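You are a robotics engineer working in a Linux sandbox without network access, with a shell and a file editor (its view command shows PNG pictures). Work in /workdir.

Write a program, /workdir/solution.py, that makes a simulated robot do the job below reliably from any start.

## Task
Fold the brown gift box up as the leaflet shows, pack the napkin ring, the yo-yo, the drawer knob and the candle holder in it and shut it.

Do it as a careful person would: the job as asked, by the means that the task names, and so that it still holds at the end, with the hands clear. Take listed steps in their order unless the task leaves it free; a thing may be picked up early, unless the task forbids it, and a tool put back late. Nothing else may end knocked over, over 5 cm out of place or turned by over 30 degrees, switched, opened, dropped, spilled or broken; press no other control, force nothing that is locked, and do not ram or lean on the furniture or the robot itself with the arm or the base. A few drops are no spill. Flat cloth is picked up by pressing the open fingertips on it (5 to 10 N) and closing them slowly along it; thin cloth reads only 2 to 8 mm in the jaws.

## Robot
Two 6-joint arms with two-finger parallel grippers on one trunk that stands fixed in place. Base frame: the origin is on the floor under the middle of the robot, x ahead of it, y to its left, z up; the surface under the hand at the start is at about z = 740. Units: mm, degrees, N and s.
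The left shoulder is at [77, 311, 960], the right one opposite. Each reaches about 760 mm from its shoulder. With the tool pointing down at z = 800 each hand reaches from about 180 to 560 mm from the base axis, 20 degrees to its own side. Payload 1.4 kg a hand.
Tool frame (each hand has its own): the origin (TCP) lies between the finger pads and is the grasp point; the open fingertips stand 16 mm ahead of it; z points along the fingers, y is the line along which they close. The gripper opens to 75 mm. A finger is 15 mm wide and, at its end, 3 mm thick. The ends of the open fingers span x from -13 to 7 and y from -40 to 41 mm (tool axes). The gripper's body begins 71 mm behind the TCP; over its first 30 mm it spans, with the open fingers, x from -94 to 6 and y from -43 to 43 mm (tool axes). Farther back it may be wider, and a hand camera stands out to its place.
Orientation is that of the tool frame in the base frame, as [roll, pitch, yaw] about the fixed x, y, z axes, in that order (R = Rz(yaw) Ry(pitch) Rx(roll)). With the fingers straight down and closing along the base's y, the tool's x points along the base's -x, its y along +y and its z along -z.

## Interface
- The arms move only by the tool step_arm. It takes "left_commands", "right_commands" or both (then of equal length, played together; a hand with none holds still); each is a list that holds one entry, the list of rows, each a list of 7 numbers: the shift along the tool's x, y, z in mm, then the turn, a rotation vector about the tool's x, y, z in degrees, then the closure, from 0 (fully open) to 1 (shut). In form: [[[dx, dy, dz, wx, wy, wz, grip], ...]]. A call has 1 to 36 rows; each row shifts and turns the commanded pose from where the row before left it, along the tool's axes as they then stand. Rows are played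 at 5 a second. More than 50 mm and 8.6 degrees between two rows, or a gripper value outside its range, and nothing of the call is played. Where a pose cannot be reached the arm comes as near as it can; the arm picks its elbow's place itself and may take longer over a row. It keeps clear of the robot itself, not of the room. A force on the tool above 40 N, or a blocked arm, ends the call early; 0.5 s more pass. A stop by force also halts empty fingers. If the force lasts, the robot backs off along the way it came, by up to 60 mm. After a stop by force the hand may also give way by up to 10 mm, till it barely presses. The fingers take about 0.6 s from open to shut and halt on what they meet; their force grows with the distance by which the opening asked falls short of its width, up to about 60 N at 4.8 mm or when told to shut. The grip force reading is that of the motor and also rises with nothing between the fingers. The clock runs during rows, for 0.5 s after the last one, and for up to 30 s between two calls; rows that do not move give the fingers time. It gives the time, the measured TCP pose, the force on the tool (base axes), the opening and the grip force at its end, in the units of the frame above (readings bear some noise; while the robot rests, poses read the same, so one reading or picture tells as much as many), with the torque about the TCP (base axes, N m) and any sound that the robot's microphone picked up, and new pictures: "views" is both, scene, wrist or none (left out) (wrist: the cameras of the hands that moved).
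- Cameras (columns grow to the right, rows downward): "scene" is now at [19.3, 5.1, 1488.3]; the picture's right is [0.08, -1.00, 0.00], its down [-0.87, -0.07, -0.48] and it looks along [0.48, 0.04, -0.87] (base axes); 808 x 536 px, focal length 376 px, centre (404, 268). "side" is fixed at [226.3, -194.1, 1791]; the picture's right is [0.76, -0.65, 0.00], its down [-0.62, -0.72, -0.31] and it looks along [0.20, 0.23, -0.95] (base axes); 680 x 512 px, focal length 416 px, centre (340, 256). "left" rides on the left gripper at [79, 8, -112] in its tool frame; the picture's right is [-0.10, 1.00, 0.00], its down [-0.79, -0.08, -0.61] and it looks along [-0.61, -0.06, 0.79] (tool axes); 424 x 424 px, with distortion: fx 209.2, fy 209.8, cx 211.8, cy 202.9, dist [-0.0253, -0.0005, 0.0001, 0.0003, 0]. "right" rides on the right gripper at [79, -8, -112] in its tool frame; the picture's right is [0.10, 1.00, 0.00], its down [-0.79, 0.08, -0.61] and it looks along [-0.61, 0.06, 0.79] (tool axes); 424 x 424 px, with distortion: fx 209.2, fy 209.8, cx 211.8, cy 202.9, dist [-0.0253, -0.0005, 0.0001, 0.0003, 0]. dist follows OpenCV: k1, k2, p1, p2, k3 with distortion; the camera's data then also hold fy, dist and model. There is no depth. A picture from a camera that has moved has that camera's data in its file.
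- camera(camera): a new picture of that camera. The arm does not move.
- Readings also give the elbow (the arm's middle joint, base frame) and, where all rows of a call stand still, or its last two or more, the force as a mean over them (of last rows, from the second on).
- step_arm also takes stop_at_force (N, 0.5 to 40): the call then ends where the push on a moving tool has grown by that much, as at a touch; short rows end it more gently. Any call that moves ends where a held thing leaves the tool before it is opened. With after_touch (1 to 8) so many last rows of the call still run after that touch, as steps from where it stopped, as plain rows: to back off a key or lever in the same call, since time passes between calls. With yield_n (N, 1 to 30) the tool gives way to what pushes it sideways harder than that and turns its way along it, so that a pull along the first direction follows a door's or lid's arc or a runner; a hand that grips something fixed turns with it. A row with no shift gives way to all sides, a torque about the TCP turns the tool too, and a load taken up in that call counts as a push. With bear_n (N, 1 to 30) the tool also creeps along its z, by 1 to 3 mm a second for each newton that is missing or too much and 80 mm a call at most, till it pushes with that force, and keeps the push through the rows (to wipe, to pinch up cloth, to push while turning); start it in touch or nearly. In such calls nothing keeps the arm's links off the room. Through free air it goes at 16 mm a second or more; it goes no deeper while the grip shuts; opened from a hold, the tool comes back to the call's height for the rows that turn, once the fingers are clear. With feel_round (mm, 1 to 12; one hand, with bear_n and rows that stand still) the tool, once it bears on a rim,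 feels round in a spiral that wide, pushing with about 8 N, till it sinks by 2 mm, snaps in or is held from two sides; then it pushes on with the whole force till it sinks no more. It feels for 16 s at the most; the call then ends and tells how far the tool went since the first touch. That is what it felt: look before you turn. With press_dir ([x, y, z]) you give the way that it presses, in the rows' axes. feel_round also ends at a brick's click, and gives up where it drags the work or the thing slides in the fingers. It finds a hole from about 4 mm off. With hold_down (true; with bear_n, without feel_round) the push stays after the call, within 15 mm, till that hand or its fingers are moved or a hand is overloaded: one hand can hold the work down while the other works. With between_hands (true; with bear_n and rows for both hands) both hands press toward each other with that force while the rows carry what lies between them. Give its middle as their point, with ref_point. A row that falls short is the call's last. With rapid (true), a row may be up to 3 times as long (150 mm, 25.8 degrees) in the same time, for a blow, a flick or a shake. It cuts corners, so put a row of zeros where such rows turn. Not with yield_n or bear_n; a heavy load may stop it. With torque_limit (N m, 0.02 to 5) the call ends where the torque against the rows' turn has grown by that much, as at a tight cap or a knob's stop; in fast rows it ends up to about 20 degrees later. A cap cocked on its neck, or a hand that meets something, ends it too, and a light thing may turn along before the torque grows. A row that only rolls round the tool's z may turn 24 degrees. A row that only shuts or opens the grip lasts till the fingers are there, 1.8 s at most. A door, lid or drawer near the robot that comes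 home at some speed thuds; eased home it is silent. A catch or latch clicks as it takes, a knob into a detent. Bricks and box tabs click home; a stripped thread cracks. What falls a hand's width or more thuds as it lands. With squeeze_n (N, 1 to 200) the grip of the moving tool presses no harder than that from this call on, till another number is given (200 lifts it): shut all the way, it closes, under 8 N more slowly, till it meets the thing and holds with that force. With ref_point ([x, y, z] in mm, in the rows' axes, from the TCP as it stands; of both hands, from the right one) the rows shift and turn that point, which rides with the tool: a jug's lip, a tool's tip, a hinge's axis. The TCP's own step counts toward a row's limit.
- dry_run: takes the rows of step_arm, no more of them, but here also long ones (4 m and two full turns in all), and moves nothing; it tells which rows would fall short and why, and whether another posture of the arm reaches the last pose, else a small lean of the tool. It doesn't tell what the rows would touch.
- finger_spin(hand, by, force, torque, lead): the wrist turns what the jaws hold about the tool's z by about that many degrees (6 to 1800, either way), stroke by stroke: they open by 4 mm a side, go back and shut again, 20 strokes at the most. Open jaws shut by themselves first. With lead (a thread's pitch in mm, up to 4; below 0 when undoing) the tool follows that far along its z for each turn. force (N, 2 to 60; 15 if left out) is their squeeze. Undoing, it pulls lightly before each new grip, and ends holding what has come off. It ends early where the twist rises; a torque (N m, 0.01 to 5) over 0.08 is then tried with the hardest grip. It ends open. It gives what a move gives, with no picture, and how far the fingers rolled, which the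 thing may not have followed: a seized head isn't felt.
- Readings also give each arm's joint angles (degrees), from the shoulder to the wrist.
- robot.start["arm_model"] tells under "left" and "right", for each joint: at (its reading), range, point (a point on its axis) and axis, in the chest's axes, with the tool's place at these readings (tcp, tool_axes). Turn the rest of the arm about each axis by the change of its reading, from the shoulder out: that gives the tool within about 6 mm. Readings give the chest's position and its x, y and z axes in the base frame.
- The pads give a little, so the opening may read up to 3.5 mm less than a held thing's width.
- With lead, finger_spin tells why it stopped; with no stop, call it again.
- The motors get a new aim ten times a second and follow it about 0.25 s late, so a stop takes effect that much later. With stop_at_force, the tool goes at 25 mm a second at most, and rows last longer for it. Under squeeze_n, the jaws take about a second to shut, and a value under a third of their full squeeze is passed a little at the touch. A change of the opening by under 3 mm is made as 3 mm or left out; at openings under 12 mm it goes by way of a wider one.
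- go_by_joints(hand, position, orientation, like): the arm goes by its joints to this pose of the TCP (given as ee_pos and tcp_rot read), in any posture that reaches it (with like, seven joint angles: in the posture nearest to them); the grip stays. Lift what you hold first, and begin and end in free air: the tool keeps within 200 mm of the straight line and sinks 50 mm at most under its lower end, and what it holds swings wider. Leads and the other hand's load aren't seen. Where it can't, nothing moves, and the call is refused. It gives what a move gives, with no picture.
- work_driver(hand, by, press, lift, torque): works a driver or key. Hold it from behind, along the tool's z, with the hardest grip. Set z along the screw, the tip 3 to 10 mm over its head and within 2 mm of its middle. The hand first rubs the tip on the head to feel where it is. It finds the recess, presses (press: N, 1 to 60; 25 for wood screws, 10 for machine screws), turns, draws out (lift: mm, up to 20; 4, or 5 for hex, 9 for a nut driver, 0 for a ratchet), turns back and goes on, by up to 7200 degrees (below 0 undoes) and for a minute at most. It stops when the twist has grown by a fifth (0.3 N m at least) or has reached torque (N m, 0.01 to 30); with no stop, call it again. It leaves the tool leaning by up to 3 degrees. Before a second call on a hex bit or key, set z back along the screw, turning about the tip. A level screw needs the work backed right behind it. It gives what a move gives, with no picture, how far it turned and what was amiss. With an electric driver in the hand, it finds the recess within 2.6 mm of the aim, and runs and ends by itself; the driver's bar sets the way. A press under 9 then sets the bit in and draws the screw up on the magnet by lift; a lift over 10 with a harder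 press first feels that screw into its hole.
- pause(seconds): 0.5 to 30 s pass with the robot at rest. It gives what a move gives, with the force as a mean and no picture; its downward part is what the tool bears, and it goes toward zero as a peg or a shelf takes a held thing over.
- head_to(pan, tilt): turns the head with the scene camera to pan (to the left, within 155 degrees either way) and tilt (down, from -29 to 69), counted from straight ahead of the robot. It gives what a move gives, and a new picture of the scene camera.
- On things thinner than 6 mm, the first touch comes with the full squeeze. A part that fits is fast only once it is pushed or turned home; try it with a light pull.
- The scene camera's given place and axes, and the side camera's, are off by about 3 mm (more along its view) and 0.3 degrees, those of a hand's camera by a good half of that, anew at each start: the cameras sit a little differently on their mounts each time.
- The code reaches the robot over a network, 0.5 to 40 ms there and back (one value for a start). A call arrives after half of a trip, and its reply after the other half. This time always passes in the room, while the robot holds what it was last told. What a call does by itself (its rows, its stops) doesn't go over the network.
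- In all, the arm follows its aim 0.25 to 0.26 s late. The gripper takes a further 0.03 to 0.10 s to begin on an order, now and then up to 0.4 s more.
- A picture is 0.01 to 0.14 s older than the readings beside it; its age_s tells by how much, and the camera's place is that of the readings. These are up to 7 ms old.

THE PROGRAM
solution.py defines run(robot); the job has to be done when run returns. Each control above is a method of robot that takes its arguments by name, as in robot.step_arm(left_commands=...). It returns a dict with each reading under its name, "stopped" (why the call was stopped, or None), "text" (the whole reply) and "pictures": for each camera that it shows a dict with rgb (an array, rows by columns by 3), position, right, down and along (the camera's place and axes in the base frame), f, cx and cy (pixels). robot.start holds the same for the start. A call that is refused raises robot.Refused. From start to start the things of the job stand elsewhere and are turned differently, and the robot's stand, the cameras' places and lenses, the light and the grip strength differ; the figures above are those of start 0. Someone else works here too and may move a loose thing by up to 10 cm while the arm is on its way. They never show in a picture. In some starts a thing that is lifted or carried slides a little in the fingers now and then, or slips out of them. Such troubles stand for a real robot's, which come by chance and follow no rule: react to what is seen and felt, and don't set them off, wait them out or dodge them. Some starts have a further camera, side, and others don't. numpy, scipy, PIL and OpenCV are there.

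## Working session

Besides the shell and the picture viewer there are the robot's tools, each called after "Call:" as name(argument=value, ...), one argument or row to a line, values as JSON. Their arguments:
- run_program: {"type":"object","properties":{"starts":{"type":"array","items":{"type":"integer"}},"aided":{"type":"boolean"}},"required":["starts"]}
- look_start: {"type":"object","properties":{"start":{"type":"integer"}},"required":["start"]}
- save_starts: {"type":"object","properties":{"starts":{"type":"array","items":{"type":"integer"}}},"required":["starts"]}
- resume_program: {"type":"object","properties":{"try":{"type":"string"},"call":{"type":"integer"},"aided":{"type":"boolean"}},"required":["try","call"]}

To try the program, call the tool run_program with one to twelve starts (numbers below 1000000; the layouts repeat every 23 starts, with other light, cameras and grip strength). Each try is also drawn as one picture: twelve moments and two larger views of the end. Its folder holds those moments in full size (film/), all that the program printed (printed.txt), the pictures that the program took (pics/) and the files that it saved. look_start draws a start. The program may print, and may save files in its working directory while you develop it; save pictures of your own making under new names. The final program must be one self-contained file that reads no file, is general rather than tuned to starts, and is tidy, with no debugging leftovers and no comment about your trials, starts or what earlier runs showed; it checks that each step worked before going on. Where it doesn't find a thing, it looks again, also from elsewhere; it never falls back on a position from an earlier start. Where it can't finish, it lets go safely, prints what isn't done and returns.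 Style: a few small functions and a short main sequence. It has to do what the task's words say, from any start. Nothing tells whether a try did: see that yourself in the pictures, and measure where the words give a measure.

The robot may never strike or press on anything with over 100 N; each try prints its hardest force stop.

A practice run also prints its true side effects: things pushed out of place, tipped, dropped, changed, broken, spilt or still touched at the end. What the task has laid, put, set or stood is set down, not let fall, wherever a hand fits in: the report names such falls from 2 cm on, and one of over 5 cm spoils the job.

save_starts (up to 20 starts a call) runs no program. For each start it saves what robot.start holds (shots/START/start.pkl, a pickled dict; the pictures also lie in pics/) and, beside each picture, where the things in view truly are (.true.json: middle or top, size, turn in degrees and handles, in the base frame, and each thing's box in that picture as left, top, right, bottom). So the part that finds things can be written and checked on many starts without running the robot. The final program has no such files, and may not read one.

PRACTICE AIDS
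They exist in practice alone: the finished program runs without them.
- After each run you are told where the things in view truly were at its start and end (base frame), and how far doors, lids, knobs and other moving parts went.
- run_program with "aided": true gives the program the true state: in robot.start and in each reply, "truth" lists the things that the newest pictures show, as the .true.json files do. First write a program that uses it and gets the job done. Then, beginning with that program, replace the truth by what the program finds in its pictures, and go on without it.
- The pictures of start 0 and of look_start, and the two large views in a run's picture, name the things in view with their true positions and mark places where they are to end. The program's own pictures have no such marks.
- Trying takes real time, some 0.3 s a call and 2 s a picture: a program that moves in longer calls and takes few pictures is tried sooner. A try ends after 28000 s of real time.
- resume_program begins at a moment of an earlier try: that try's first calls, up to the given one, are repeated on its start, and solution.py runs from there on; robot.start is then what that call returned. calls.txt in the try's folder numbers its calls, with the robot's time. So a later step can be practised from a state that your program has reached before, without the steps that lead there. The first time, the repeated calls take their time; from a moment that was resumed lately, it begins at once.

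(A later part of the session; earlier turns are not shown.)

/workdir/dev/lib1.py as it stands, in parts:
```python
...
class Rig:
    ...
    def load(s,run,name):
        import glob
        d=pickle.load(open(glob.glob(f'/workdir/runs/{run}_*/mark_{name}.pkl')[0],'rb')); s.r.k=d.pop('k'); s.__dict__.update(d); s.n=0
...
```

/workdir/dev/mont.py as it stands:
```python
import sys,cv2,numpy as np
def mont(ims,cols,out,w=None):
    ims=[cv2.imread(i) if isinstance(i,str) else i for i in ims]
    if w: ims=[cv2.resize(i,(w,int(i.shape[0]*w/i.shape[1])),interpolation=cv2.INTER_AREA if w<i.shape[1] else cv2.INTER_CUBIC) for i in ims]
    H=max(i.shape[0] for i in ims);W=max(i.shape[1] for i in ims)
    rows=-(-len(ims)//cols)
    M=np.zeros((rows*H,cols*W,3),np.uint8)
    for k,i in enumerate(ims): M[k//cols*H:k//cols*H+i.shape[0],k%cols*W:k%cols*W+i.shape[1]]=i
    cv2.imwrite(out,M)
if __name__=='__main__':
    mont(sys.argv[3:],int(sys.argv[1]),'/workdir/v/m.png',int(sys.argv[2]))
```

```bash
cd /workdir && ls && cat mk.sh lg.sh && wc -l dev/*.py
```

```text
__pycache__
dev
lg.sh
mk.sh
pics
runs
shots
solution.py
start0
stats.py
v
#!/bin/bash
# usage: mk.sh files...
cd /workdir; (sed '/^if __name__/,$d' dev/kin.py; cat "$@") > solution.py; python3 -m py_compile solution.py
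#!/bin/bash
cat $(ls -d /workdir/runs/* | tail -${2:-1} | head -1)/log.txt | tail -n +${1:-1} | sed -E 's/ [A-Z]+=-?0\.[0-4]\b//g; s/ +/ /g; s/\[ /[/g; s/\.0\b//g; s/\. / /g; s/\.\]/]/g'
   26 dev/e1.py
   19 dev/e2.py
   29 dev/e3.py
   15 dev/e4.py
   44 dev/kin.py
   40 dev/lib0.py
  152 dev/lib1.py
   11 dev/mont.py
   15 dev/show.py
   24 dev/t1.py
   38 dev/t2.py
   41 dev/vis0.py
  454 total
```

```bash
cd /workdir && cat dev/kin.py dev/vis0.py dev/lib1.py
```

```text
import numpy as np
from scipy.spatial.transform import Rotation as Ro
np.set_printoptions(precision=1,suppress=True,linewidth=200)
def rot(ax,deg):
    ax={'x':(1,0,0),'y':(0,1,0),'z':(0,0,1)}[ax] if isinstance(ax,str) else ax
    ax=np.asarray(ax,float); return Ro.from_rotvec(ax/np.linalg.norm(ax)*np.radians(deg)).as_matrix()
DOWN=np.diag([-1.,1,-1])
SIDE={'left':1,'right':-1}
def ik(hand,p,R):
    """joint angles (6) and smallest margin in degrees; None if out of reach"""
    s=SIDE[hand]
    W=p-44*R[:,0]-166.3*R[:,2]
    d=W-np.array([60,300*s,960.])
    az=np.degrees(np.arctan2(d[1],d[0]))
    L=rot('z',-az)@R
    z=L[:,2]
    side=np.degrees(np.arcsin(np.clip(z[1],-1,1)))
    pit=np.degrees(np.arctan2(-z[2],z[0]))
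    M=(rot('y',pit)@rot('z',side)).T@L
    roll=np.degrees(np.arctan2(M[1,0],-M[2,0]))
    r=np.hypot(d[0],d[1])-20-74*np.cos(np.radians(pit)); h=d[2]+74*np.sin(np.radians(pit))
    D=np.hypot(r,h); a=264;b=np.hypot(245,60)
    if D>=a+b: return None,-(D-a-b)-10
    q2=90-np.degrees(np.arctan2(h,r))-np.degrees(np.arccos((a*a+D*D-b*b)/(2*a*D)))
    inner=np.degrees(np.arccos((a*a+b*b-D*D)/(2*a*b)))
    q3=90+(90+np.degrees(np.arctan2(60,245)))-inner
    q4=pit-q2-(q3-90)
    q=np.array([-s*az,q2,q3,q4,90+s*side,-s*roll])
    lo=np.array([-148,-88,2,-88,2,-118]);hi=np.array([173,118,175,88,178,118])
    return q,min((q-lo).min(),(hi-q).min(),q3-13.8)
def fk(hand,q):
    s=SIDE[hand]
    R=rot('z',-s*q[0]); p=np.array([60,300*s,960.])+R@[20,0,0]
    R=R@rot('y',q[1]); p=p+R@[0,0,264]
    R=R@rot('y',q[2]-90); p=p+R@[245,0,60]
    R=R@rot('y',q[3]); p=p+R@[74,0,0]
    R=R@rot('z',s*(q[4]-90))@rot('x',-s*q[5])
    return p+R@[166.3,0,-44],R@np.array([[0,0,1],[0,1,0],[-1,0,0.]])
if __name__=='__main__':
    import pickle
    for s in [0,1,7]:
        d=pickle.load(open(f'shots/{s}/start.pkl','rb'))
        for h in SIDE:
            print(ik(h,np.array(d[h+'_ee_pos']),Ro.from_euler('xyz',d[h+'_tcp_rot'],degrees=True).as_matrix()),d[h+'_joint angles'])
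import cv2,numpy as np
def project(c,P):
    d=np.asarray(P,float)-c['position']
    z=d@c['along']; x=(d@c['right'])/z; y=(d@c['down'])/z
    if 'dist' in c:
        k1,k2,p1,p2,k3=c['dist']; r2=x*x+y*y; k=1+r2*(k1+r2*(k2+r2*k3))
        x,y=x*k+2*p1*x*y+p2*(r2+2*x*x),y*k+p1*(r2+2*y*y)+2*p2*x*y
    return np.stack([c['cx']+c['f']*x,c['cy']+c.get('fy',c['f'])*y],-1)
from scipy.spatial.transform import Rotation as Ro
from scipy.optimize import least_squares
HALF=[(0,256.7),(70.5,256.7),(82,220),(87,220),(87,212.7),(124,198.7),(124,153.5),(121,146.7),(113,131.7),(100,117.7),(95,113.7),(95,111.7),(125,111.7),(135,93),(135,58.2),(136.5,58.2),(136.5,-58.2),(135,-58.2),(135,-96.5),(125.5,-116.3),(95,-116.3),(95,-106.5),(88.3,-106.5),(88.3,-113.5),(85.7,-155.3),(67,-155.3),(66,-158.6),(35,-158.6),(34,-155.3),(0,-155.3)]
OUT=np.array(HALF+[(-x,y) for x,y in HALF[::-1][1:-1]],float)
def samples(poly,step=4):
    P=[];N=[]
    for a,b in zip(poly,np.roll(poly,-1,0)):
        L=np.linalg.norm(b-a)
        if L<9: continue
        t=(b-a)/L
        for s in np.linspace(2.5,L-2.5,max(2,int(L/step))): P.append(a+s*t);N.append([-t[1],t[0]])
    return np.array(P),np.array(N)
def moved(c,x,piv):
    R=Ro.from_rotvec(x[3:],degrees=True).as_matrix()
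    return {**c,'position':piv+R@(c['position']-piv)+x[:3],**{k:R@c[k] for k in('right','down','along')}}
def feat(rgb):
    f=cv2.GaussianBlur(rgb.astype('f4'),(0,0),0.7)+4
    return np.log(f[...,1]/f[...,2])+0.25*np.log(f[...,1]),f.max(2)
def fitcam(c,B,T,piv,x0=None):
    F,V=feat(c['rgb']); dark=cv2.dilate((V<85).astype('u1'),np.ones((5,5)))
    P,N=samples(OUT)
    P=np.c_[P,np.full(len(P),1.5)]@B.T+T; N=np.c_[N,np.zeros(len(N))]@B.T
    x=np.zeros(6) if x0 is None else x0
    for rng in (25,18,10,6,3,3):
        cc=moved(c,x,piv); uv=project(cc,P); tg=project(cc,P+np.cross(N,[0,0,1]))-uv
        n=np.c_[-tg[:,1],tg[:,0]]; n/=np.linalg.norm(n,axis=1)[:,None]; n*=np.sign(((project(cc,P+N)-uv)*n).sum(1))[:,None]
        s=np.arange(-rng-1,rng+1.01,.25); q=(uv[:,None]+s[None,:,None]*n[:,None]).astype('f4')-0.5
        pr=cv2.remap(F,q[...,0],q[...,1],cv2.INTER_LINEAR); dk=cv2.remap(dark,q[...,0],q[...,1],cv2.INTER_NEAREST,borderValue=1)
        g=pr[:,:-8]-pr[:,8:]; g[dk[:,4:-4]>0]=0; k=g.argmax(1); ok=(g.max(1)>0.06)&((P-cc['position'])@cc['along']>30)
        tgt=uv+s[4:-4][k][:,None]*n
        fn=lambda x:np.r_[((project(moved(c,x,piv),P[ok])-tgt[ok])*n[ok]).sum(1),x[:3]/30,x[3:]/15]
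        r=least_squares(fn,x,loss='cauchy',f_scale=max(.5,rng/6)); x=r.x
    fitcam.data=(P[ok],tgt[ok],n[ok]); return x,ok.sum(),np.median(abs(r.fun))
import pickle
LOG=open('log.txt','w')
def log(*a): print(*a,file=LOG,flush=True)
def aim(xaz,lean=0,tilt=0):
    """tool down with its x toward azimuth xaz, body leaning toward azimuth lean by tilt"""
    return rot('z',lean)@rot('y',tilt)@rot('z',xaz-lean-180)@DOWN
TIP=np.array([0,0,16.])
def grav(q):
    g=np.array([np.sin(np.radians(q[1])),np.cos(np.radians(q[1]+q[2]-103.8)),np.cos(np.radians(q[1]+q[2]-90+q[3]))])
    return np.array([0,.5*(g[0]+.7*g[1]+.2*g[2]),.3*(g[1]+.3*g[2]),.7*g[2],0,0])
class Counter:
    def __init__(s,robot,n=0): s.robot=robot; s.k=n
    def __getattr__(s,a):
        f=getattr(s.robot,a)
        def call(**kw):
            r=f(**kw); s.k+=1; return r
        return call
class Rig:
    def mark(s,name):
        log('MARK',name,'call',s.r.k)
        pickle.dump({k:v for k,v in s.__dict__.items() if k not in('r','last','views','recs')}|{'k':s.r.k,'last':{k:v for k,v in s.last.items() if k!='pictures'}},open(f'mark_{name}.pkl','wb'))
    def load(s,run,name):
        import glob
        d=pickle.load(open(glob.glob(f'/workdir/runs/{run}_*/mark_{name}.pkl')[0],'rb')); s.r.k=d.pop('k'); s.__dict__.update(d); s.n=0
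    def __init__(s,robot):
        s.r=Counter(robot); s.last=robot.start; s.n=0
        s.cmd={h:s.read(h) for h in SIDE} if 'left_ee_pos' in s.last else {}; s.grip={h:0. for h in SIDE}
        s.z={h:np.zeros(12) for h in SIDE}; s.views={h:[] for h in SIDE}; s.goal={}
        s.T={}; s.note(robot.start); s.recs=[]
    def note(s,r):
        t=r.get('truth') or []
        t=t['things'] if isinstance(t,dict) else t
        s.seen={x['name'].replace('brown gift box ','').replace('brown gift ',''):x for x in t}
        s.T.update(s.seen)
        if 'box' in s.seen:
            b=s.seen['box']; s.B=rot('z',b['yaw']); s.O=np.array([*b['centre'][:2],740.])
    def state(s):
        ab=lambda n:''.join(w[0] for w in n.split()).upper() if n!='lid' else 'LID'
        b=s.seen.get('box')
        log('   BOX',(b['centre'],b['yaw'],b['tilt']) if b else '?',' '.join(f"{ab(n)}={t['now']:.1f}" for n,t in sorted(s.seen.items()) if 'now' in t))
    def read(s,h):
        return np.array(s.last[h+'_ee_pos']),Ro.from_euler('xyz',s.last[h+'_tcp_rot'],degrees=True).as_matrix()
    def warp(s,h,p,R,sg=1,z=None):
        z=s.z[h] if z is None else z
        q=ik(h,p,R)[0]
        if q is None: return p,R
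        return fk(h,q+sg*(z[:6]+grav(q)))
    def tip(s,h,loc=TIP):
        p,R=s.warp(h,*s.read(h)); return s.B.T@(p+R@loc-s.O)
    def rows(s,h,pts,v,w):
        p,R=s.cmd[h]; rows=[]
        for pt in pts:
            R1=s.B@pt[1]; loc=pt[3] if len(pt)>3 else TIP
            p1=s.O+s.B@np.array(pt[0],float)-R1@loc
            s.goal[h]=(np.array(pt[0],float),loc)
            if len(pt)>2 and pt[2] is not None: s.grip[h]=pt[2]
            if ik(h,p1,R1)[1]<2: raise RuntimeError(f'UNREACHABLE {h} {pt[0]} {ik(h,p1,R1)}')
            p1,R1=s.warp(h,p1,R1,-1)
            rv=Ro.from_matrix(R.T@R1).as_rotvec(degrees=True)
            n=max(1,int(np.ceil(max(np.linalg.norm(p1-p)/v,np.linalg.norm(rv)/w))))
            dR=Ro.from_rotvec(rv/n,degrees=True).as_matrix(); dp=(p1-p)/n
            for i in range(n):
                rows.append([*map(float,R.T@dp),*map(float,rv/n),float(s.grip[h])]); R=R@dR
            p,R=p1,R1
        s.cmd[h]=(p,R)
        return rows
    def go(s,left=None,right=None,v=40,w=8,hold=0,**kw):
        q0={h:ik(h,*s.cmd[h])[0] for h in SIDE}
        rr={h:s.rows(h,pts,v,w) for h,pts in (('left',left),('right',right)) if pts}
        n=max(map(len,rr.values()))+hold
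        for h in rr: rr[h]+= [[0,0,0,0,0,0,s.grip[h]]]*(n-len(rr[h]))
        for i in range(0,n,36):
            s.last=s.r.step_arm(**{h+'_commands':[x[i:i+36]] for h,x in rr.items()},**kw)
            extra=[l for l in s.last['text'].split('\n') if not l.startswith(('left','right','chest','head','clock','stops so far'))]
            if extra: log('   TEXT',extra)
            if s.last['stopped']:
                log('STOP')
                for h in rr: s.cmd[h]=s.read(h)
                break
        for h in rr:
            qc=ik(h,*s.cmd[h])[0]; qm=ik(h,*s.read(h))[0]
            s.recs.append((h,q0[h],qc,qm,s.last[h+'_wrist_force'])); pickle.dump(s.recs,open('recs.pkl','wb'))
            t=s.tip(h,s.goal[h][1])
            log(f"{s.last['clock']:.1f}",h[0],'at',t,'err',t-s.goal[h][0],'F',s.B.T@s.last[h+'_wrist_force'],'w',s.last[h+'_gripper_width'])
        return s.last
    def track(s,left=None,right=None,cap=50,gain=.9,v=12,quiet=False,cam=None):
        paths={h:p for h,p in (('left',left),('right',right)) if p}
        for i in range(max(map(len,paths.values()))):
            rr={}; des={}
            for h,pts in paths.items():
                pt=pts[min(i,len(pts)-1)]
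                R1=s.B@pt[1]; loc=pt[3] if len(pt)>3 else TIP
                p1=s.O+s.B@np.array(pt[0],float)-R1@loc
                s.goal[h]=(np.array(pt[0],float),loc)
                if len(pt)>2 and pt[2] is not None: s.grip[h]=pt[2]
                q,m=ik(h,*s.warp(h,p1,R1,-1))
                if m<2: raise RuntimeError(f'UNREACHABLE {h} {pt[0]} {q}')
                qc=ik(h,*s.cmd[h])[0]; off=qc-ik(h,*s.read(h))[0]
                if i: off=gain*off+(1-gain)*(qc-s.des[h])
                d=np.linalg.norm(fk(h,q+off)[0]-fk(h,q)[0])
                if d>cap: off*=cap/d
                des[h]=q; p1,R1=fk(h,q+off); p,R=s.cmd[h]
                rv=Ro.from_matrix(R.T@R1).as_rotvec(degrees=True)
                n=max(1,int(np.ceil(max(np.linalg.norm(p1-p)/v,np.linalg.norm(rv)/6))))
                dR=Ro.from_rotvec(rv/n,degrees=True).as_matrix(); rows=[]
                for k in range(n):
                    rows.append([*map(float,R.T@(p1-p)/n),*map(float,rv/n),float(s.grip[h])]); R=R@dR
                rr[h]=rows; s.cmd[h]=(p1,R1)
            s.des=des; n=max(map(len,rr.values()))
            s.last=s.r.step_arm(**{h+'_commands':[x+[[0,0,0,0,0,0,s.grip[h]]]*(n-len(x))] for h,x in rr.items()})
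            extra=[l for l in s.last['text'].split('\n') if not l.startswith(('left','right','chest','head','clock','stops so far'))]
            if extra: log('   TEXT',extra)
            if s.last['stopped']:
                log('STOP')
                for h in rr: s.cmd[h]=s.read(h)
                return
            if not quiet or i==max(map(len,paths.values()))-1:
                for h in rr:
                    t=s.tip(h,s.goal[h][1])
                    log(f"{s.last['clock']:.1f}",h[0],'at',t.round(0),'err',(t-s.goal[h][0]).round(0),'F',s.B.T@s.last[h+'_wrist_force'],'w',s.last[h+'_gripper_width'])
            if cam: s.snap(cam)
    def snap(s,*cams):
        for c in cams:
            r={**s.last,**s.r.camera(camera=c)}
            pickle.dump(r,open(f'snap{s.n:03d}_{c}.pkl','wb')); s.note(r)
        log('   snap',s.n,end='') if 0 else None
        LOG.write(f'   #{s.n}'); s.state(); s.n+=1
        return r
    def calib(s,h):
        r={**s.last,**s.r.camera(camera=h)}; c=r['pictures'][h]; p,R=s.read(h)
        x,n,m=fitcam(c,s.B,s.O+[0,0,1],p)
        s.views[h].append((c,p,R,fitcam.data))
        def res(z):
            o=[z/np.r_[[2]*6,[1]*3,[.15]*3]*2]
            for c,p,R,(P,t,n) in s.views[h]:
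                p1,R1=s.warp(h,p,R,1,z); A=R1@Ro.from_rotvec(z[9:],degrees=True).as_matrix()@R.T
                cc={**c,'position':p1+R1@(R.T@(c['position']-p)+z[6:9]),**{k:A@c[k] for k in('right','down','along')}}
                o.append(((project(cc,P)-t)*n).sum(1))
            return np.concatenate(o)
        r=least_squares(res,s.z[h],loss='cauchy'); s.z[h]=r.x
        log('calib',h,x,n,round(m,2),r.x,np.median(abs(r.fun)).round(2))
def calibrate(g):
    g.snap('scene')
    for k,(pl,pr) in enumerate([(([-110,-20,130],aim(-90,180,30),0),([110,-20,130],aim(-90,0,30),0)),(([-100,0,80],aim(-120,180,10),0),([100,0,80],aim(-60,0,10),0))]):
        g.go(left=[pl],right=[pr],hold=1); g.calib('left'); g.calib('right')

def cs(a): return np.array([np.cos(np.radians(a)),np.sin(np.radians(a))])
def under(a,tilt,L=45,d=11):
    """(out, up) of the shut tip from the hinge, folding a flap of length L to angle a"""
    face=90-tilt+13
    if a<face: return L*cs(a)+1.5*cs(a-90)-d*cs(face)+2.5*cs(face-90)
    return (L-d)*cs(a)+4*cs(a-90)
```

```bash
cd /workdir && cat dev/e3.py dev/e4.py dev/show.py && ls runs start0/pics shots/2/pics && cat stats.py && python3 stats.py
```

```text
def arc(c,r,a,sg=1): return [c+sg*r*np.cos(np.radians(a)),0,1.5+r*np.sin(np.radians(a))]
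def run(robot):
    g=Rig(robot); calibrate(g)
    H=aim(-90,180,20); F=np.array([0,-38.7,16.])
    g.go(left=[([-110,0,30],H,1)])
    g.go(left=[([-110,0,-40],H,1)],v=10)
    A=aim(-90,0,10)
    g.go(right=[([148,0,30],A,0,F)])
    g.go(right=[([142,0,-8],A,0,F)],v=5)
    g.go(right=[([113,0,-4],A,0,F)],v=3)
    for a in (20,40,55):
        g.go(right=[(arc(-91.5,205,b),aim(-90,0,15),0,F) for b in range(a-15,a+1,5)],v=10); g.snap('right')
    g.go(right=[(arc(-91.5,205+(55-b)*.8,b),aim(-90,0,15),0,F) for b in range(50,14,-5)],v=10); g.snap('right')
    g.go(right=[([170,0,60],A,0,F)]); g.snap('right','scene')
    A=aim(-90,0,45)
    g.go(right=[([160,0,8],A,0,F),([110,0,5],A,0,F)],v=10); g.snap('right','scene')
    g.go(left=[([-110,0,60],H,1)],v=10); g.snap('right')
    g.mark('under')
    H=aim(-90,180,25)
    g.go(left=[([15,0,60],H,1)]);g.go(left=[([15,0,-40],H,1)],v=10); g.snap('right')
    g.mark('held')
    A=aim(-90,0,20)
    g.go(right=[([122,0,8],aim(-90,0,35),0,F),([112,0,25],A,0,F),([100,0,35],A,0,F)],v=5,hold=2); g.snap('right')
    g.go(right=[([85,0,35],A,1)],v=5,hold=2); g.snap('right')
    A=aim(-90,0,10)
    for x,z in ((70,25),(55,20),(45,10),(40,0),(45,-25)):
        g.go(right=[([95,0,32],A),([max(x,65),0,25],A),([x,0,z],A)],v=8,hold=2); g.snap('right')
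        g.go(right=[([80,0,35],A),([125,0,30],A)],v=10); g.snap('right')
    g.last=g.r.pause(seconds=10); g.snap('right','scene')
def run(robot):
    g=Rig(robot); g.load('013','held'); F=np.array([0,-38.7,16.])
    A=aim(-90,0,20)
    g.go(right=[([122,0,8],aim(-90,0,35),0,F),([112,0,25],A,0,F),([95,0,40],A,0,F)],v=5,hold=2); g.snap('right')
    g.go(right=[([150,0,30],A,0,F),([155,0,30],A,1)],v=10,hold=2); g.snap('right')
    A=aim(-90,0,40)
    P=lambda a:([91.5+under(a,40)[0],0,1.5+under(a,40)[1]],A)
    g.go(right=[([145,0,3],A)]); g.mark('gap')
    g.track(right=[P(a) for a in range(20,91,10)],cam='right')
    for top in (110,130,150):
        g.track(right=[P(a) for a in range(top-20,top+1,10)]+[P(top)],quiet=True); g.snap('right')
        g.go(right=[P(a) for a in range(top-20,top-70,-20)],v=10); g.snap('right')
        g.track(right=[P(a) for a in range(top-50,top-10,10)],quiet=True)
    g.go(right=[P(80)],v=10); g.snap('right')
    g.last=g.r.pause(seconds=20); g.snap('right','scene')
import sys,glob,pickle,cv2,numpy as np
sys.path.insert(0,'/workdir/dev')
from mont import mont
# show.py run cols width spec...   spec: 3r / 3l / 3s / 3d [:x0,y0,x1,y1]
run=sorted(glob.glob('/workdir/runs/*'))[int(sys.argv[1])] if sys.argv[1].startswith('-') else glob.glob(f'/workdir/runs/{sys.argv[1]}_*')[0]
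ims=[]
for s in sys.argv[4:]:
    s,*crop=s.split(':'); c={'r':'right','l':'left','s':'scene','d':'side'}[s[-1]]
    im=pickle.load(open(f'{run}/snap{int(s[:-1]):03d}_{c}.pkl','rb'))['pictures'][c]['rgb'][...,::-1].copy()
    b=list(map(int,crop[0].split(','))) if crop else {'s':(250,100,560,400),'d':(190,110,510,420)}.get(s[-1],(0,0,424,300))
    im=im[b[1]:b[3],b[0]:b[2]]; w=int(sys.argv[3])
    im=cv2.resize(im,(w,im.shape[0]*w//im.shape[1]),interpolation=cv2.INTER_CUBIC)
    im=((im/255.)**.8*255).astype('u1')
    cv2.putText(im,s,(5,20),0,.7,(0,0,255),2); ims.append(im)
mont(ims,int(sys.argv[2]),'/workdir/v/m.png')
runs:
003_start2
004_start2
005_start2
006_start2
007_start2
008_start2
009_start2
010_start2
011_start2
012_start2
013_start2
014_start2
015_start2

shots/2/pics:
000_left.json
000_left.png
000_left.true.json
000_right.json
000_right.png
000_right.true.json
000_scene.json
000_scene.png
000_scene.true.json
000_side.json
000_side.png
000_side.true.json

start0/pics:
000_left.json
000_left.png
000_right.json
000_right.png
000_scene.json
000_scene.png
000_side.json
000_side.png
import json,pickle,glob,numpy as np
allp={}
for s in range(23):
    T={}
    for f in glob.glob(f'shots/{s}/pics/*.true.json'):
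        for t in json.load(open(f))['things']: T.setdefault(t['name'],t)
    d=pickle.load(open(f'shots/{s}/start.pkl','rb'))
    b=T['brown gift box']
    a=np.radians(b['yaw']); R=np.array([[np.cos(a),np.sin(a)],[-np.sin(a),np.cos(a)]])
    loc=lambda p:(R@(np.array(p[:2])-b['centre'][:2])).round(0)
    print(s,b['centre'],b['size'],b['yaw'],'|',' '.join(f"{n[:4]}{T[n]['centre'][:2]}{T[n]['size']}".replace('.0','').replace(' ','') for n in ['napkin ring','yo-yo','drawer knob','candle holder'] if n in T), [n for n in T if 'gift box' not in n and n not in ['napkin ring','yo-yo','drawer knob','candle holder']], d['pictures']['scene']['f'], d['pictures']['scene']['position'],d['chest position'])
    for n,t in T.items():
        if 'pivot' in t: allp.setdefault(n,[]).append((loc(t['centre']),loc(t['pivot']),R@np.array(t['axis'][:2]),loc(t['handles'][0]) if 'handles' in t else [0,0],t['shut_open']))
for n,v in allp.items():
    print(n,len(v),[np.mean([x[i] for x in v],0).round(1) for i in range(5)],np.std([x[0] for x in v],0).round(1))
0 [464.0, 7.0, 741.0] [183.0, 123.0, 3.0] -107.0 | napk[530,198][44,44,28] yo-y[494,307][51,51,28] draw[302,-273][35,35,27] cand[458,-277][52,52,26] [] 375.8 [  19.3    5.1 1488.3] [0.0, 0.1, 960.0]
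1 [315.0, -69.0, 741.0] [183.0, 123.0, 3.0] -80.0 | napk[374,238][44,44,28] yo-y[262,174][51,51,28] draw[336,-310][35,35,27] cand[253,-388][52,52,26] [] 351.3 [  11.3   -6.1 1481.5] [0.1, -0.1, 960.1]
2 [397.0, -61.0, 741.0] [183.0, 123.0, 3.0] -101.0 | napk[423,174][44,44,28] yo-y[515,100][51,51,28] draw[543,-315][35,35,27] cand[448,-270][52,52,26] [] 407.2 [  14.5   -8.1 1484.3] [0.1, 0.1, 959.9]
3 [391.0, -45.0, 741.0] [183.0, 123.0, 3.0] -92.0 | napk[543,216][44,44,28] yo-y[321,174][51,51,28] draw[587,-268][35,35,27] cand[376,-261][52,52,26] [] 332.6 [  19.6   -7.2 1489. ] [0.1, -0.0, 960.1]
4 [392.0, -94.0, 741.0] [183.0, 123.0, 3.0] -83.0 | napk[282,159][44,44,28] yo-y[441,161][51,51,28] draw[285,-317][35,35,27] cand[534,-308][52,52,26] [] 409.7 [  16.6   -2.8 1485.7] [0.0, -0.0, 960.0]
5 [337.0, 38.0, 741.0] [183.0, 123.0, 3.0] -73.0 | napk[250,224][44,44,28] yo-y[374,356][51,51,28] draw[444,-117][35,35,27] cand[281,-197][52,52,26] [] 413.1 [  12.4   10.1 1482.8] [-0.0, -0.1, 960.1]
6 [452.0, -10.0, 741.0] [183.0, 123.0, 3.0] -70.0 | napk[436,200][44,44,28] yo-y[306,176][51,51,28] draw[434,-240][35,35,27] cand[449,-374][52,52,26] [] 324.3 [  17.5  -11.1 1487.4] [0.1, 0.1, 960.1]
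7 [462.0, -139.0, 741.0] [183.0, 123.0, 3.0] -79.0 | napk[344,166][44,44,28] yo-y[488,110][51,51,28] draw[591,-323][35,35,27] cand[499,-349][52,52,26] [] 309.9 [  16.8  -19.5 1488.6] [-0.0, 0.0, 960.2]
8 [331.0, 11.0, 741.0] [183.0, 123.0, 3.0] -94.0 | napk[407,230][44,44,28] yo-y[282,300][51,51,28] draw[238,-162][35,35,27] cand[342,-235][52,52,26] [] 352.1 [  11.6   -1.7 1481.5] [0.1, -0.0, 960.0]
9 [408.0, -135.0, 741.0] [183.0, 123.0, 3.0] -64.0 | napk[454,169][44,44,28] yo-y[358,172][51,51,28] draw[327,-356][35,35,27] cand[425,-428][52,52,26] [] 402.9 [  13.3  -21.7 1486.1] [0.0, 0.0, 960.1]
10 [418.0, 91.0, 741.0] [183.0, 123.0, 3.0] -111.0 | napk[473,356][44,44,28] yo-y[306,279][51,51,28] draw[349,-119][35,35,27] cand[442,-123][52,52,26] [] 330.6 [   5.1   33.  1484.1] [-0.1, 0.1, 960.0]
11 [311.0, -63.0, 741.0] [183.0, 123.0, 3.0] -62.0 | napk[501,224][44,44,28] yo-y[214,181][51,51,28] draw[299,-266][35,35,27] cand[237,-376][52,52,26] [] 352.4 [  12.7  -16.9 1484.3] [-0.1, 0.1, 959.9]
12 [280.0, 52.0, 741.0] [183.0, 123.0, 3.0] -119.0 | napk[295,262][44,44,28] yo-y[206,269][51,51,28] draw[192,-165][35,35,27] cand[376,-268][52,52,26] [] 398.1 [  16.9    9.5 1486.7] [0.0, -0.1, 960.0]
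13 [426.0, -241.0, 741.0] [183.0, 123.0, 3.0] 86.0 | napk[550,-31][44,44,28] yo-y[536,98][51,51,28] draw[673,-316][35,35,27] cand[380,-446][52,52,26] [] 302.1 [  24.4  -16.3 1495.9] [0.1, -0.1, 960.0]
14 [387.0, -31.0, 741.0] [183.0, 123.0, 3.0] -119.0 | napk[293,-229][44,44,28] yo-y[253,168][51,51,28] draw[326,-345][35,35,27] cand[450,-303][52,52,26] [] 309.8 [  13.7  -18.4 1485.6] [0.0, -0.1, 960.1]
15 [348.0, -73.0, 741.0] [183.0, 123.0, 3.0] -58.0 | napk[460,213][44,44,28] yo-y[300,140][51,51,28] draw[253,-382][35,35,27] cand[321,-287][52,52,26] [] 398.6 [  12.8  -12.3 1483.5] [0.1, -0.1, 959.9]
16 [463.0, 74.0, 741.0] [183.0, 123.0, 3.0] -118.0 | napk[412,336][44,44,28] yo-y[466,410][51,51,28] draw[401,-128][35,35,27] cand[386,-265][52,52,26] [] 368.7 [2.1000e+01 1.0000e-01 1.4899e+03] [-0.0, -0.2, 960.0]
17 [348.0, -22.0, 741.0] [183.0, 123.0, 3.0] -79.0 | napk[430,202][44,44,28] yo-y[501,291][51,51,28] draw[362,-276][35,35,27] cand[403,-370][52,52,26] [] 358.3 [  15.1   -9.1 1485. ] [-0.1, -0.1, 959.9]
18 [424.0, -158.0, 741.0] [183.0, 123.0, 3.0] -120.0 | napk[210,73][44,44,28] yo-y[400,191][51,51,28] draw[363,-372][35,35,27] cand[297,33][52,52,26] [] 331.8 [  12.3  -10.8 1482.8] [0.1, -0.0, 960.1]
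19 [347.0, -32.0, 741.0] [183.0, 123.0, 3.0] -79.0 | napk[329,215][44,44,28] yo-y[467,254][51,51,28] draw[250,-196][35,35,27] cand[285,-392][52,52,26] [] 349.7 [  13.2  -12.1 1483.8] [0.1, 0.1, 960.1]
20 [410.0, 46.0, 741.0] [183.0, 123.0, 3.0] -82.0 | napk[365,392][44,44,28] yo-y[322,256][51,51,28] draw[495,-138][35,35,27] cand[278,-195][52,52,26] [] 408.6 [  14.2    8.4 1484. ] [0.0, 0.1, 959.9]
21 [390.0, -171.0, 741.0] [183.0, 123.0, 3.0] -105.0 | napk[578,11][44,44,28] yo-y[322,119][51,51,28] draw[320,-382][35,35,27] cand[575,-422][52,52,26] [] 397.9 [  16.9  -21.2 1489.3] [-0.1, -0.1, 960.0]
22 [462.0, -42.0, 741.0] [183.0, 123.0, 3.0] -94.0 | napk[504,182][44,44,28] yo-y[315,172][51,51,28] draw[332,-376][35,35,27] cand[510,-264][52,52,26] [] 419.7 [  15.7  -15.3 1486.6] [0.2, 0.1, 960.1]
brown gift box right front ear 20 [array([114. , -86.7]), array([114.8, -58.3]), array([-1., -0.]), array([ 109.7, -109.2]), array([90.,  0.])] [0.7 0.7]
brown gift box right side 21 [array([114.,  -0.]), array([91.5,  0. ]), array([-0., -1.]), array([0., 0.]), array([90.,  0.])] [0.6 0.7]
brown gift box wall top 20 [array([ 1.0e-01, -1.1e+02]), array([   0. , -106.6]), array([-1., -0.]), array([0., 0.]), array([90.,  0.])] [0.7 0.2]
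brown gift box inner wall 19 [array([-1.000e-01, -1.354e+02]), array([  -0.2, -113.4]), array([-1., -0.]), array([  -0.2, -149.6]), array([90.,  0.])] [1.  0.5]
brown gift box front wall 22 [array([  0. , -84.5]), array([ -0. , -61.6]), array([-1.,  0.]), array([0., 0.]), array([90.,  0.])] [0.6 0.5]
brown gift box right back ear 15 [array([113.8,  83.5]), array([114.7,  58.1]), array([1., 0.]), array([109.7, 102.7]), array([90.,  0.])] [0.7 0.7]
brown gift box back wall 21 [array([ 0. , 84.3]), array([ 0.1, 61.6]), array([ 1., -0.]), array([0., 0.]), array([90.,  0.])] [0.8 0.5]
brown gift box right lid wing 6 [array([103.8, 166.2]), array([ 87.2, 163.3]), array([-0., -1.]), array([116.3, 176. ]), array([90.,  0.])] [0.7 0.7]
brown gift box left front ear 22 [array([-113.9,  -86.6]), array([-114.8,  -58. ]), array([-1.,  0.]), array([-104.8, -109. ]), array([90.,  0.])] [0.7 0.6]
brown gift box left side 22 [array([-114.1,    0. ]), array([-91.5,   0. ]), array([0., 1.]), array([0., 0.]), array([90.,  0.])] [0.5 0.7]
brown gift box left back ear 19 [array([-113.8,   83.5]), array([-114.6,   58.1]), array([ 1., -0.]), array([-104.6,  102.8]), array([90.,  0.])] [0.8 0.7]
brown gift box left lid wing 10 [array([-103.1,  166.1]), array([-86.6, 163.3]), array([0., 1.]), array([-115.6,  176.3]), array([90.,  0.])] [1.  0.5]
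brown gift box lid 3 [array([  1. , 163.3]), array([  0.3, 106.3]), array([ 1., -0.]), array([0., 0.]), array([90.,  0.])] [0.8 0.5]
brown gift box lid flap 1 [array([  1., 238.]), array([  2., 220.]), array([ 1., -0.]), array([  2., 249.]), array([90.,  0.])] [0. 0.]
```

View /workdir/start0/pics/000_scene.png

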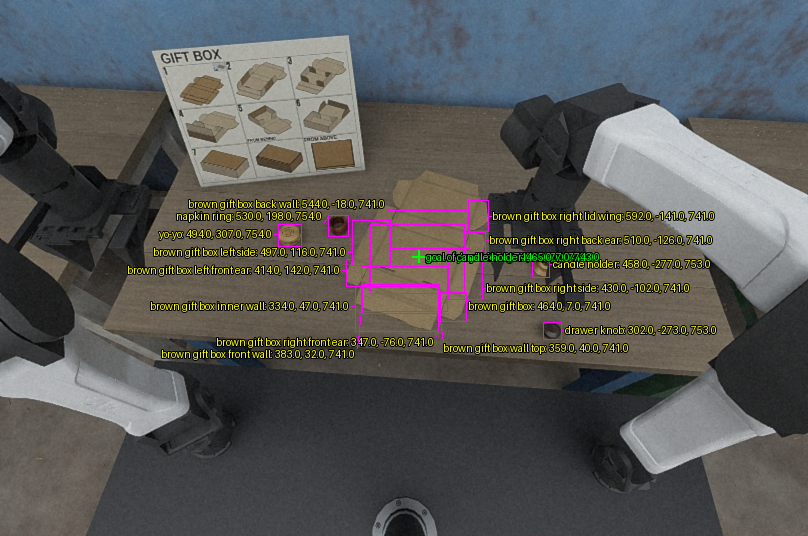

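```bash
cd /workdir && ls -la v pics runs/015_start2 runs/003_start2 | head -120
```

```text
pics:
total 8
drwxr-xr-x 2 agent agent 4096 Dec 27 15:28 .
drwxr-xr-x 9 agent agent 4096 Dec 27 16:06 ..

runs/003_start2:
total 12420
drwxr-xr-x  4 agent agent    4096 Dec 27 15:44 .
drwxr-xr-x 15 agent agent    4096 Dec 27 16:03 ..
-rw-r--r--  1 agent agent     526 Jan  1  1970 calls.txt
drwxr-xr-x  2 agent agent    4096 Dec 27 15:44 film
-rw-r--r--  1 agent agent 1246190 Jan  1  1970 film.png
drwxr-xr-x  2 agent agent    4096 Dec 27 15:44 pics
-rw-r--r--  1 agent agent    4024 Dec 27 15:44 printed.txt
-rw-r--r--  1 agent agent  542806 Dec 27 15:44 snap000_right.pkl
-rw-r--r--  1 agent agent 1302634 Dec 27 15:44 snap000_scene.pkl
-rw-r--r--  1 agent agent  542805 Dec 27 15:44 snap001_right.pkl
-rw-r--r--  1 agent agent 1302633 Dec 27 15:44 snap001_scene.pkl
-rw-r--r--  1 agent agent  542804 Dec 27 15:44 snap002_left.pkl
-rw-r--r--  1 agent agent  542804 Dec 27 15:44 snap003_left.pkl
-rw-r--r--  1 agent agent 1302633 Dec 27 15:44 snap003_scene.pkl
-rw-r--r--  1 agent agent  542804 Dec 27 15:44 snap004_left.pkl
-rw-r--r--  1 agent agent  542804 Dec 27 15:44 snap005_left.pkl
-rw-r--r--  1 agent agent  542805 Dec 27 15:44 snap005_right.pkl
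-rw-r--r--  1 agent agent 1302633 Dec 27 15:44 snap005_scene.pkl
-rw-r--r--  1 agent agent  542804 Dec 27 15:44 snap006_left.pkl
-rw-r--r--  1 agent agent  542805 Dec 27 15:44 snap006_right.pkl
-rw-r--r--  1 agent agent 1302633 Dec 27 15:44 snap006_scene.pkl
-rw-r--r--  1 agent agent    4371 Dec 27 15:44 solution.py

runs/015_start2:
total 12204
drwxr-xr-x  4 agent agent    4096 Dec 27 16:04 .
drwxr-xr-x 15 agent agent    4096 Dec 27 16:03 ..
-rw-r--r--  1 agent agent    1621 Jan  1  1970 calls.txt
drwxr-xr-x  2 agent agent    4096 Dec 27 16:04 film
-rw-r--r--  1 agent agent 1324983 Jan  1  1970 film.png
-rw-r--r--  1 agent agent    3798 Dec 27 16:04 log.txt
-rw-r--r--  1 agent agent   10047 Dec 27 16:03 mark_gap.pkl
drwxr-xr-x  2 agent agent    4096 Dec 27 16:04 pics
-rw-r--r--  1 agent agent       0 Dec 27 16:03 printed.txt
-rw-r--r--  1 agent agent    2018 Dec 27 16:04 recs.pkl
-rw-r--r--  1 agent agent  543909 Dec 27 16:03 snap000_right.pkl
-rw-r--r--  1 agent agent  543909 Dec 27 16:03 snap001_right.pkl
-rw-r--r--  1 agent agent  543810 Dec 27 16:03 snap002_right.pkl
-rw-r--r--  1 agent agent  543810 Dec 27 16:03 snap003_right.pkl
-rw-r--r--  1 agent agent  543810 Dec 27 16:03 snap004_right.pkl
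-rw-r--r--  1 agent agent  543810 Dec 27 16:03 snap005_right.pkl
-rw-r--r--  1 agent agent  543810 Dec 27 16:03 snap006_right.pkl
-rw-r--r--  1 agent agent  543810 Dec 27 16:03 snap007_right.pkl
-rw-r--r--  1 agent agent  543810 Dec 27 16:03 snap008_right.pkl
-rw-r--r--  1 agent agent  543810 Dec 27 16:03 snap009_right.pkl
-rw-r--r--  1 agent agent  543810 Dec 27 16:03 snap010_right.pkl
-rw-r--r--  1 agent agent  543810 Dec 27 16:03 snap011_right.pkl
-rw-r--r--  1 agent agent  543810 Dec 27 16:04 snap012_right.pkl
-rw-r--r--  1 agent agent  543810 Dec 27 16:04 snap013_right.pkl
-rw-r--r--  1 agent agent  543810 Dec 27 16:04 snap014_right.pkl
-rw-r--r--  1 agent agent  543810 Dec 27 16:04 snap015_right.pkl
-rw-r--r--  1 agent agent  543810 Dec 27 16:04 snap016_right.pkl
-rw-r--r--  1 agent agent  543837 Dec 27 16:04 snap017_right.pkl
-rw-r--r--  1 agent agent 1303665 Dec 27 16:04 snap017_scene.pkl
-rw-r--r--  1 agent agent   13462 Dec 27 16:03 solution.py

v:
total 10880
drwxr-xr-x 2 agent agent    4096 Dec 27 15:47 .
drwxr-xr-x 9 agent agent    4096 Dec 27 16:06 ..
-rw-r--r-- 1 agent agent 1292384 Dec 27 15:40 a.png
-rw-r--r-- 1 agent agent 4104027 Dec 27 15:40 all0.png
-rw-r--r-- 1 agent agent 4118275 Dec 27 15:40 all1.png
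-rw-r--r-- 1 agent agent  828683 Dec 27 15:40 b.png
-rw-r--r-- 1 agent agent  780433 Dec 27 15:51 m.png
```

```bash
cd /workdir && ./lg.sh | cut -c1-170 | tail -60; python3 - <<'E'
import pickle,cv2
d=pickle.load(open('shots/22/start.pkl','rb'))
im=d['pictures']['scene']['rgb'][...,::-1]
cv2.imwrite('v/a.png',cv2.resize(im,None,fx=1.6,fy=1.6,interpolation=cv2.INTER_CUBIC))
E
```

```text
38.9 r at [115.2 -2.7 23 ] err [20.2 -2.7 -17 ] F [4 2 -4] w 75
 #0 BOX ([393, -65, 741], -102, 0) FW=0.7 LS=15.7 RS=51.3
42 r at [155.4 -0.6 26.5] err [0.4 -0.6 -3.5] F [-1.2 2.2 -1.1] w 0
 #1 BOX ([393, -65, 741], -102, 0) FW=0.7 LS=15.7 RS=22.9
43.1 r at [150 -0.4 3.8] err [5 -0.4 0.8] F [-0.3 -0.2 0.6] w 0
MARK gap call 36
44 r at [133 6 7] err [2 6 3] F [0.6 0.9 1 ] w 0
 #2 BOX ([393, -65, 741], -102, 0) FW=0.6 LS=15.7 RS=22.9
44.8 r at [128 4 8] err [-0 4 -4] F [3.1 2.4 -0.1] w 0
 #3 BOX ([394, -65, 741], -102, 0) FW=0.6 LS=15.7 RS=23.4
45.5 r at [126 -3 10] err [1 -3 -9] F [1.2 1.2 -2.5] w 0
 #4 BOX ([394, -66, 741], -102, 0) FW=0.6 LS=15.7 RS=28.9
46.4 r at [120 -5 19] err [1 -5 -5] F [0.9 2.2 -2.8] w 0
 #5 BOX ([394, -66, 741], -102, 0) FW=0.6 LS=15.7 RS=41.1
47.4 r at [116 -5 25] err [3 -5 -4] F [0.8 0.3 -5.6] w 0
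 #6 BOX ([394, -66, 741], -102, 0) FW=0.6 LS=15.7 RS=49.9
48.1 r at [112 -5 28] err [5 -5 -4] F [0.9 0.5 -4.8] w 0
 #7 BOX ([394, -66, 741], -102, 0) FW=0.6 LS=15.7 RS=55.7
48.8 r at [106 -5 32] err [5 -5 -3] F [2.6 0.4 -5.5] w 0
 #8 BOX ([394, -66, 741], -102, 0) FW=0.6 LS=15.7 RS=64.6
49.5 r at [99 -5 35] err [4 -5 -0] F [3.4 0.1 -4.2] w 0
 #9 BOX ([394, -66, 741], -102, 0) FW=0.6 LS=15.7 RS=76.7
52.4 r at [77 8 44] err [-7 8 9] F [3.2 -1.6 -0.5] w 0
 #10 BOX ([394, -66, 741], -102, 0) FW=0.6 LS=15.7 RS=106.8
54.5 r at [114.2 8.4 37 ] err [-4.6 8.4 12.9] F [1.8 -0.5 3.9] w 0
 #11 BOX ([394, -66, 741], -102, 0) FW=0.6 LS=15.7 RS=59.2
58.1 r at [115 0 19] err [20 0 -16] F [18.8 3.7 8.8] w 0
62 r at [74 0 28] err [1 0 -2] F [-1 -0.1 1.1] w 0
 #12 BOX ([402, -55, 741], -108, 0) LS=15.7 RS=54.4
63.7 r at [104.8 0.4 26.6] err [-2.1 0.4 -5.4] F [-1.6 2 -2.2] w 0
 #13 BOX ([402, -56, 741], -108, 0) LS=15.7 RS=50.2
66.8 r at [82 -1 40] err [-1 -1 5] F [1.3 -1.5 0.2] w 0
69.8 r at [61 4 22] err [-3 4 0] F [1.5 -1.9 1.2] w 0
 #14 BOX ([402, -57, 741], -108, 0) LS=15.8 RS=49.8
71.5 r at [94.5 2.8 28.5] err [-1 2.8 -7 ] F [-1.3 1.8 -2.3] w 0
 #15 BOX ([402, -57, 741], -108, 0) LS=15.8 RS=49.8
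74.4 r at [71 -0 37] err [-2 -0 7] F [1.3 -1.8 1.8] w 0
75.7 r at [99 3.1 29.6] err [-2.3 3.1 -4.7] F [-0.3 2.1 -1.5] w 0
 #16 BOX ([402, -58, 741], -108, 0) LS=15.8 RS=49.8
 #17 BOX ([402, -60, 741], -108, 0) LS=15.8 RS=49.8
```

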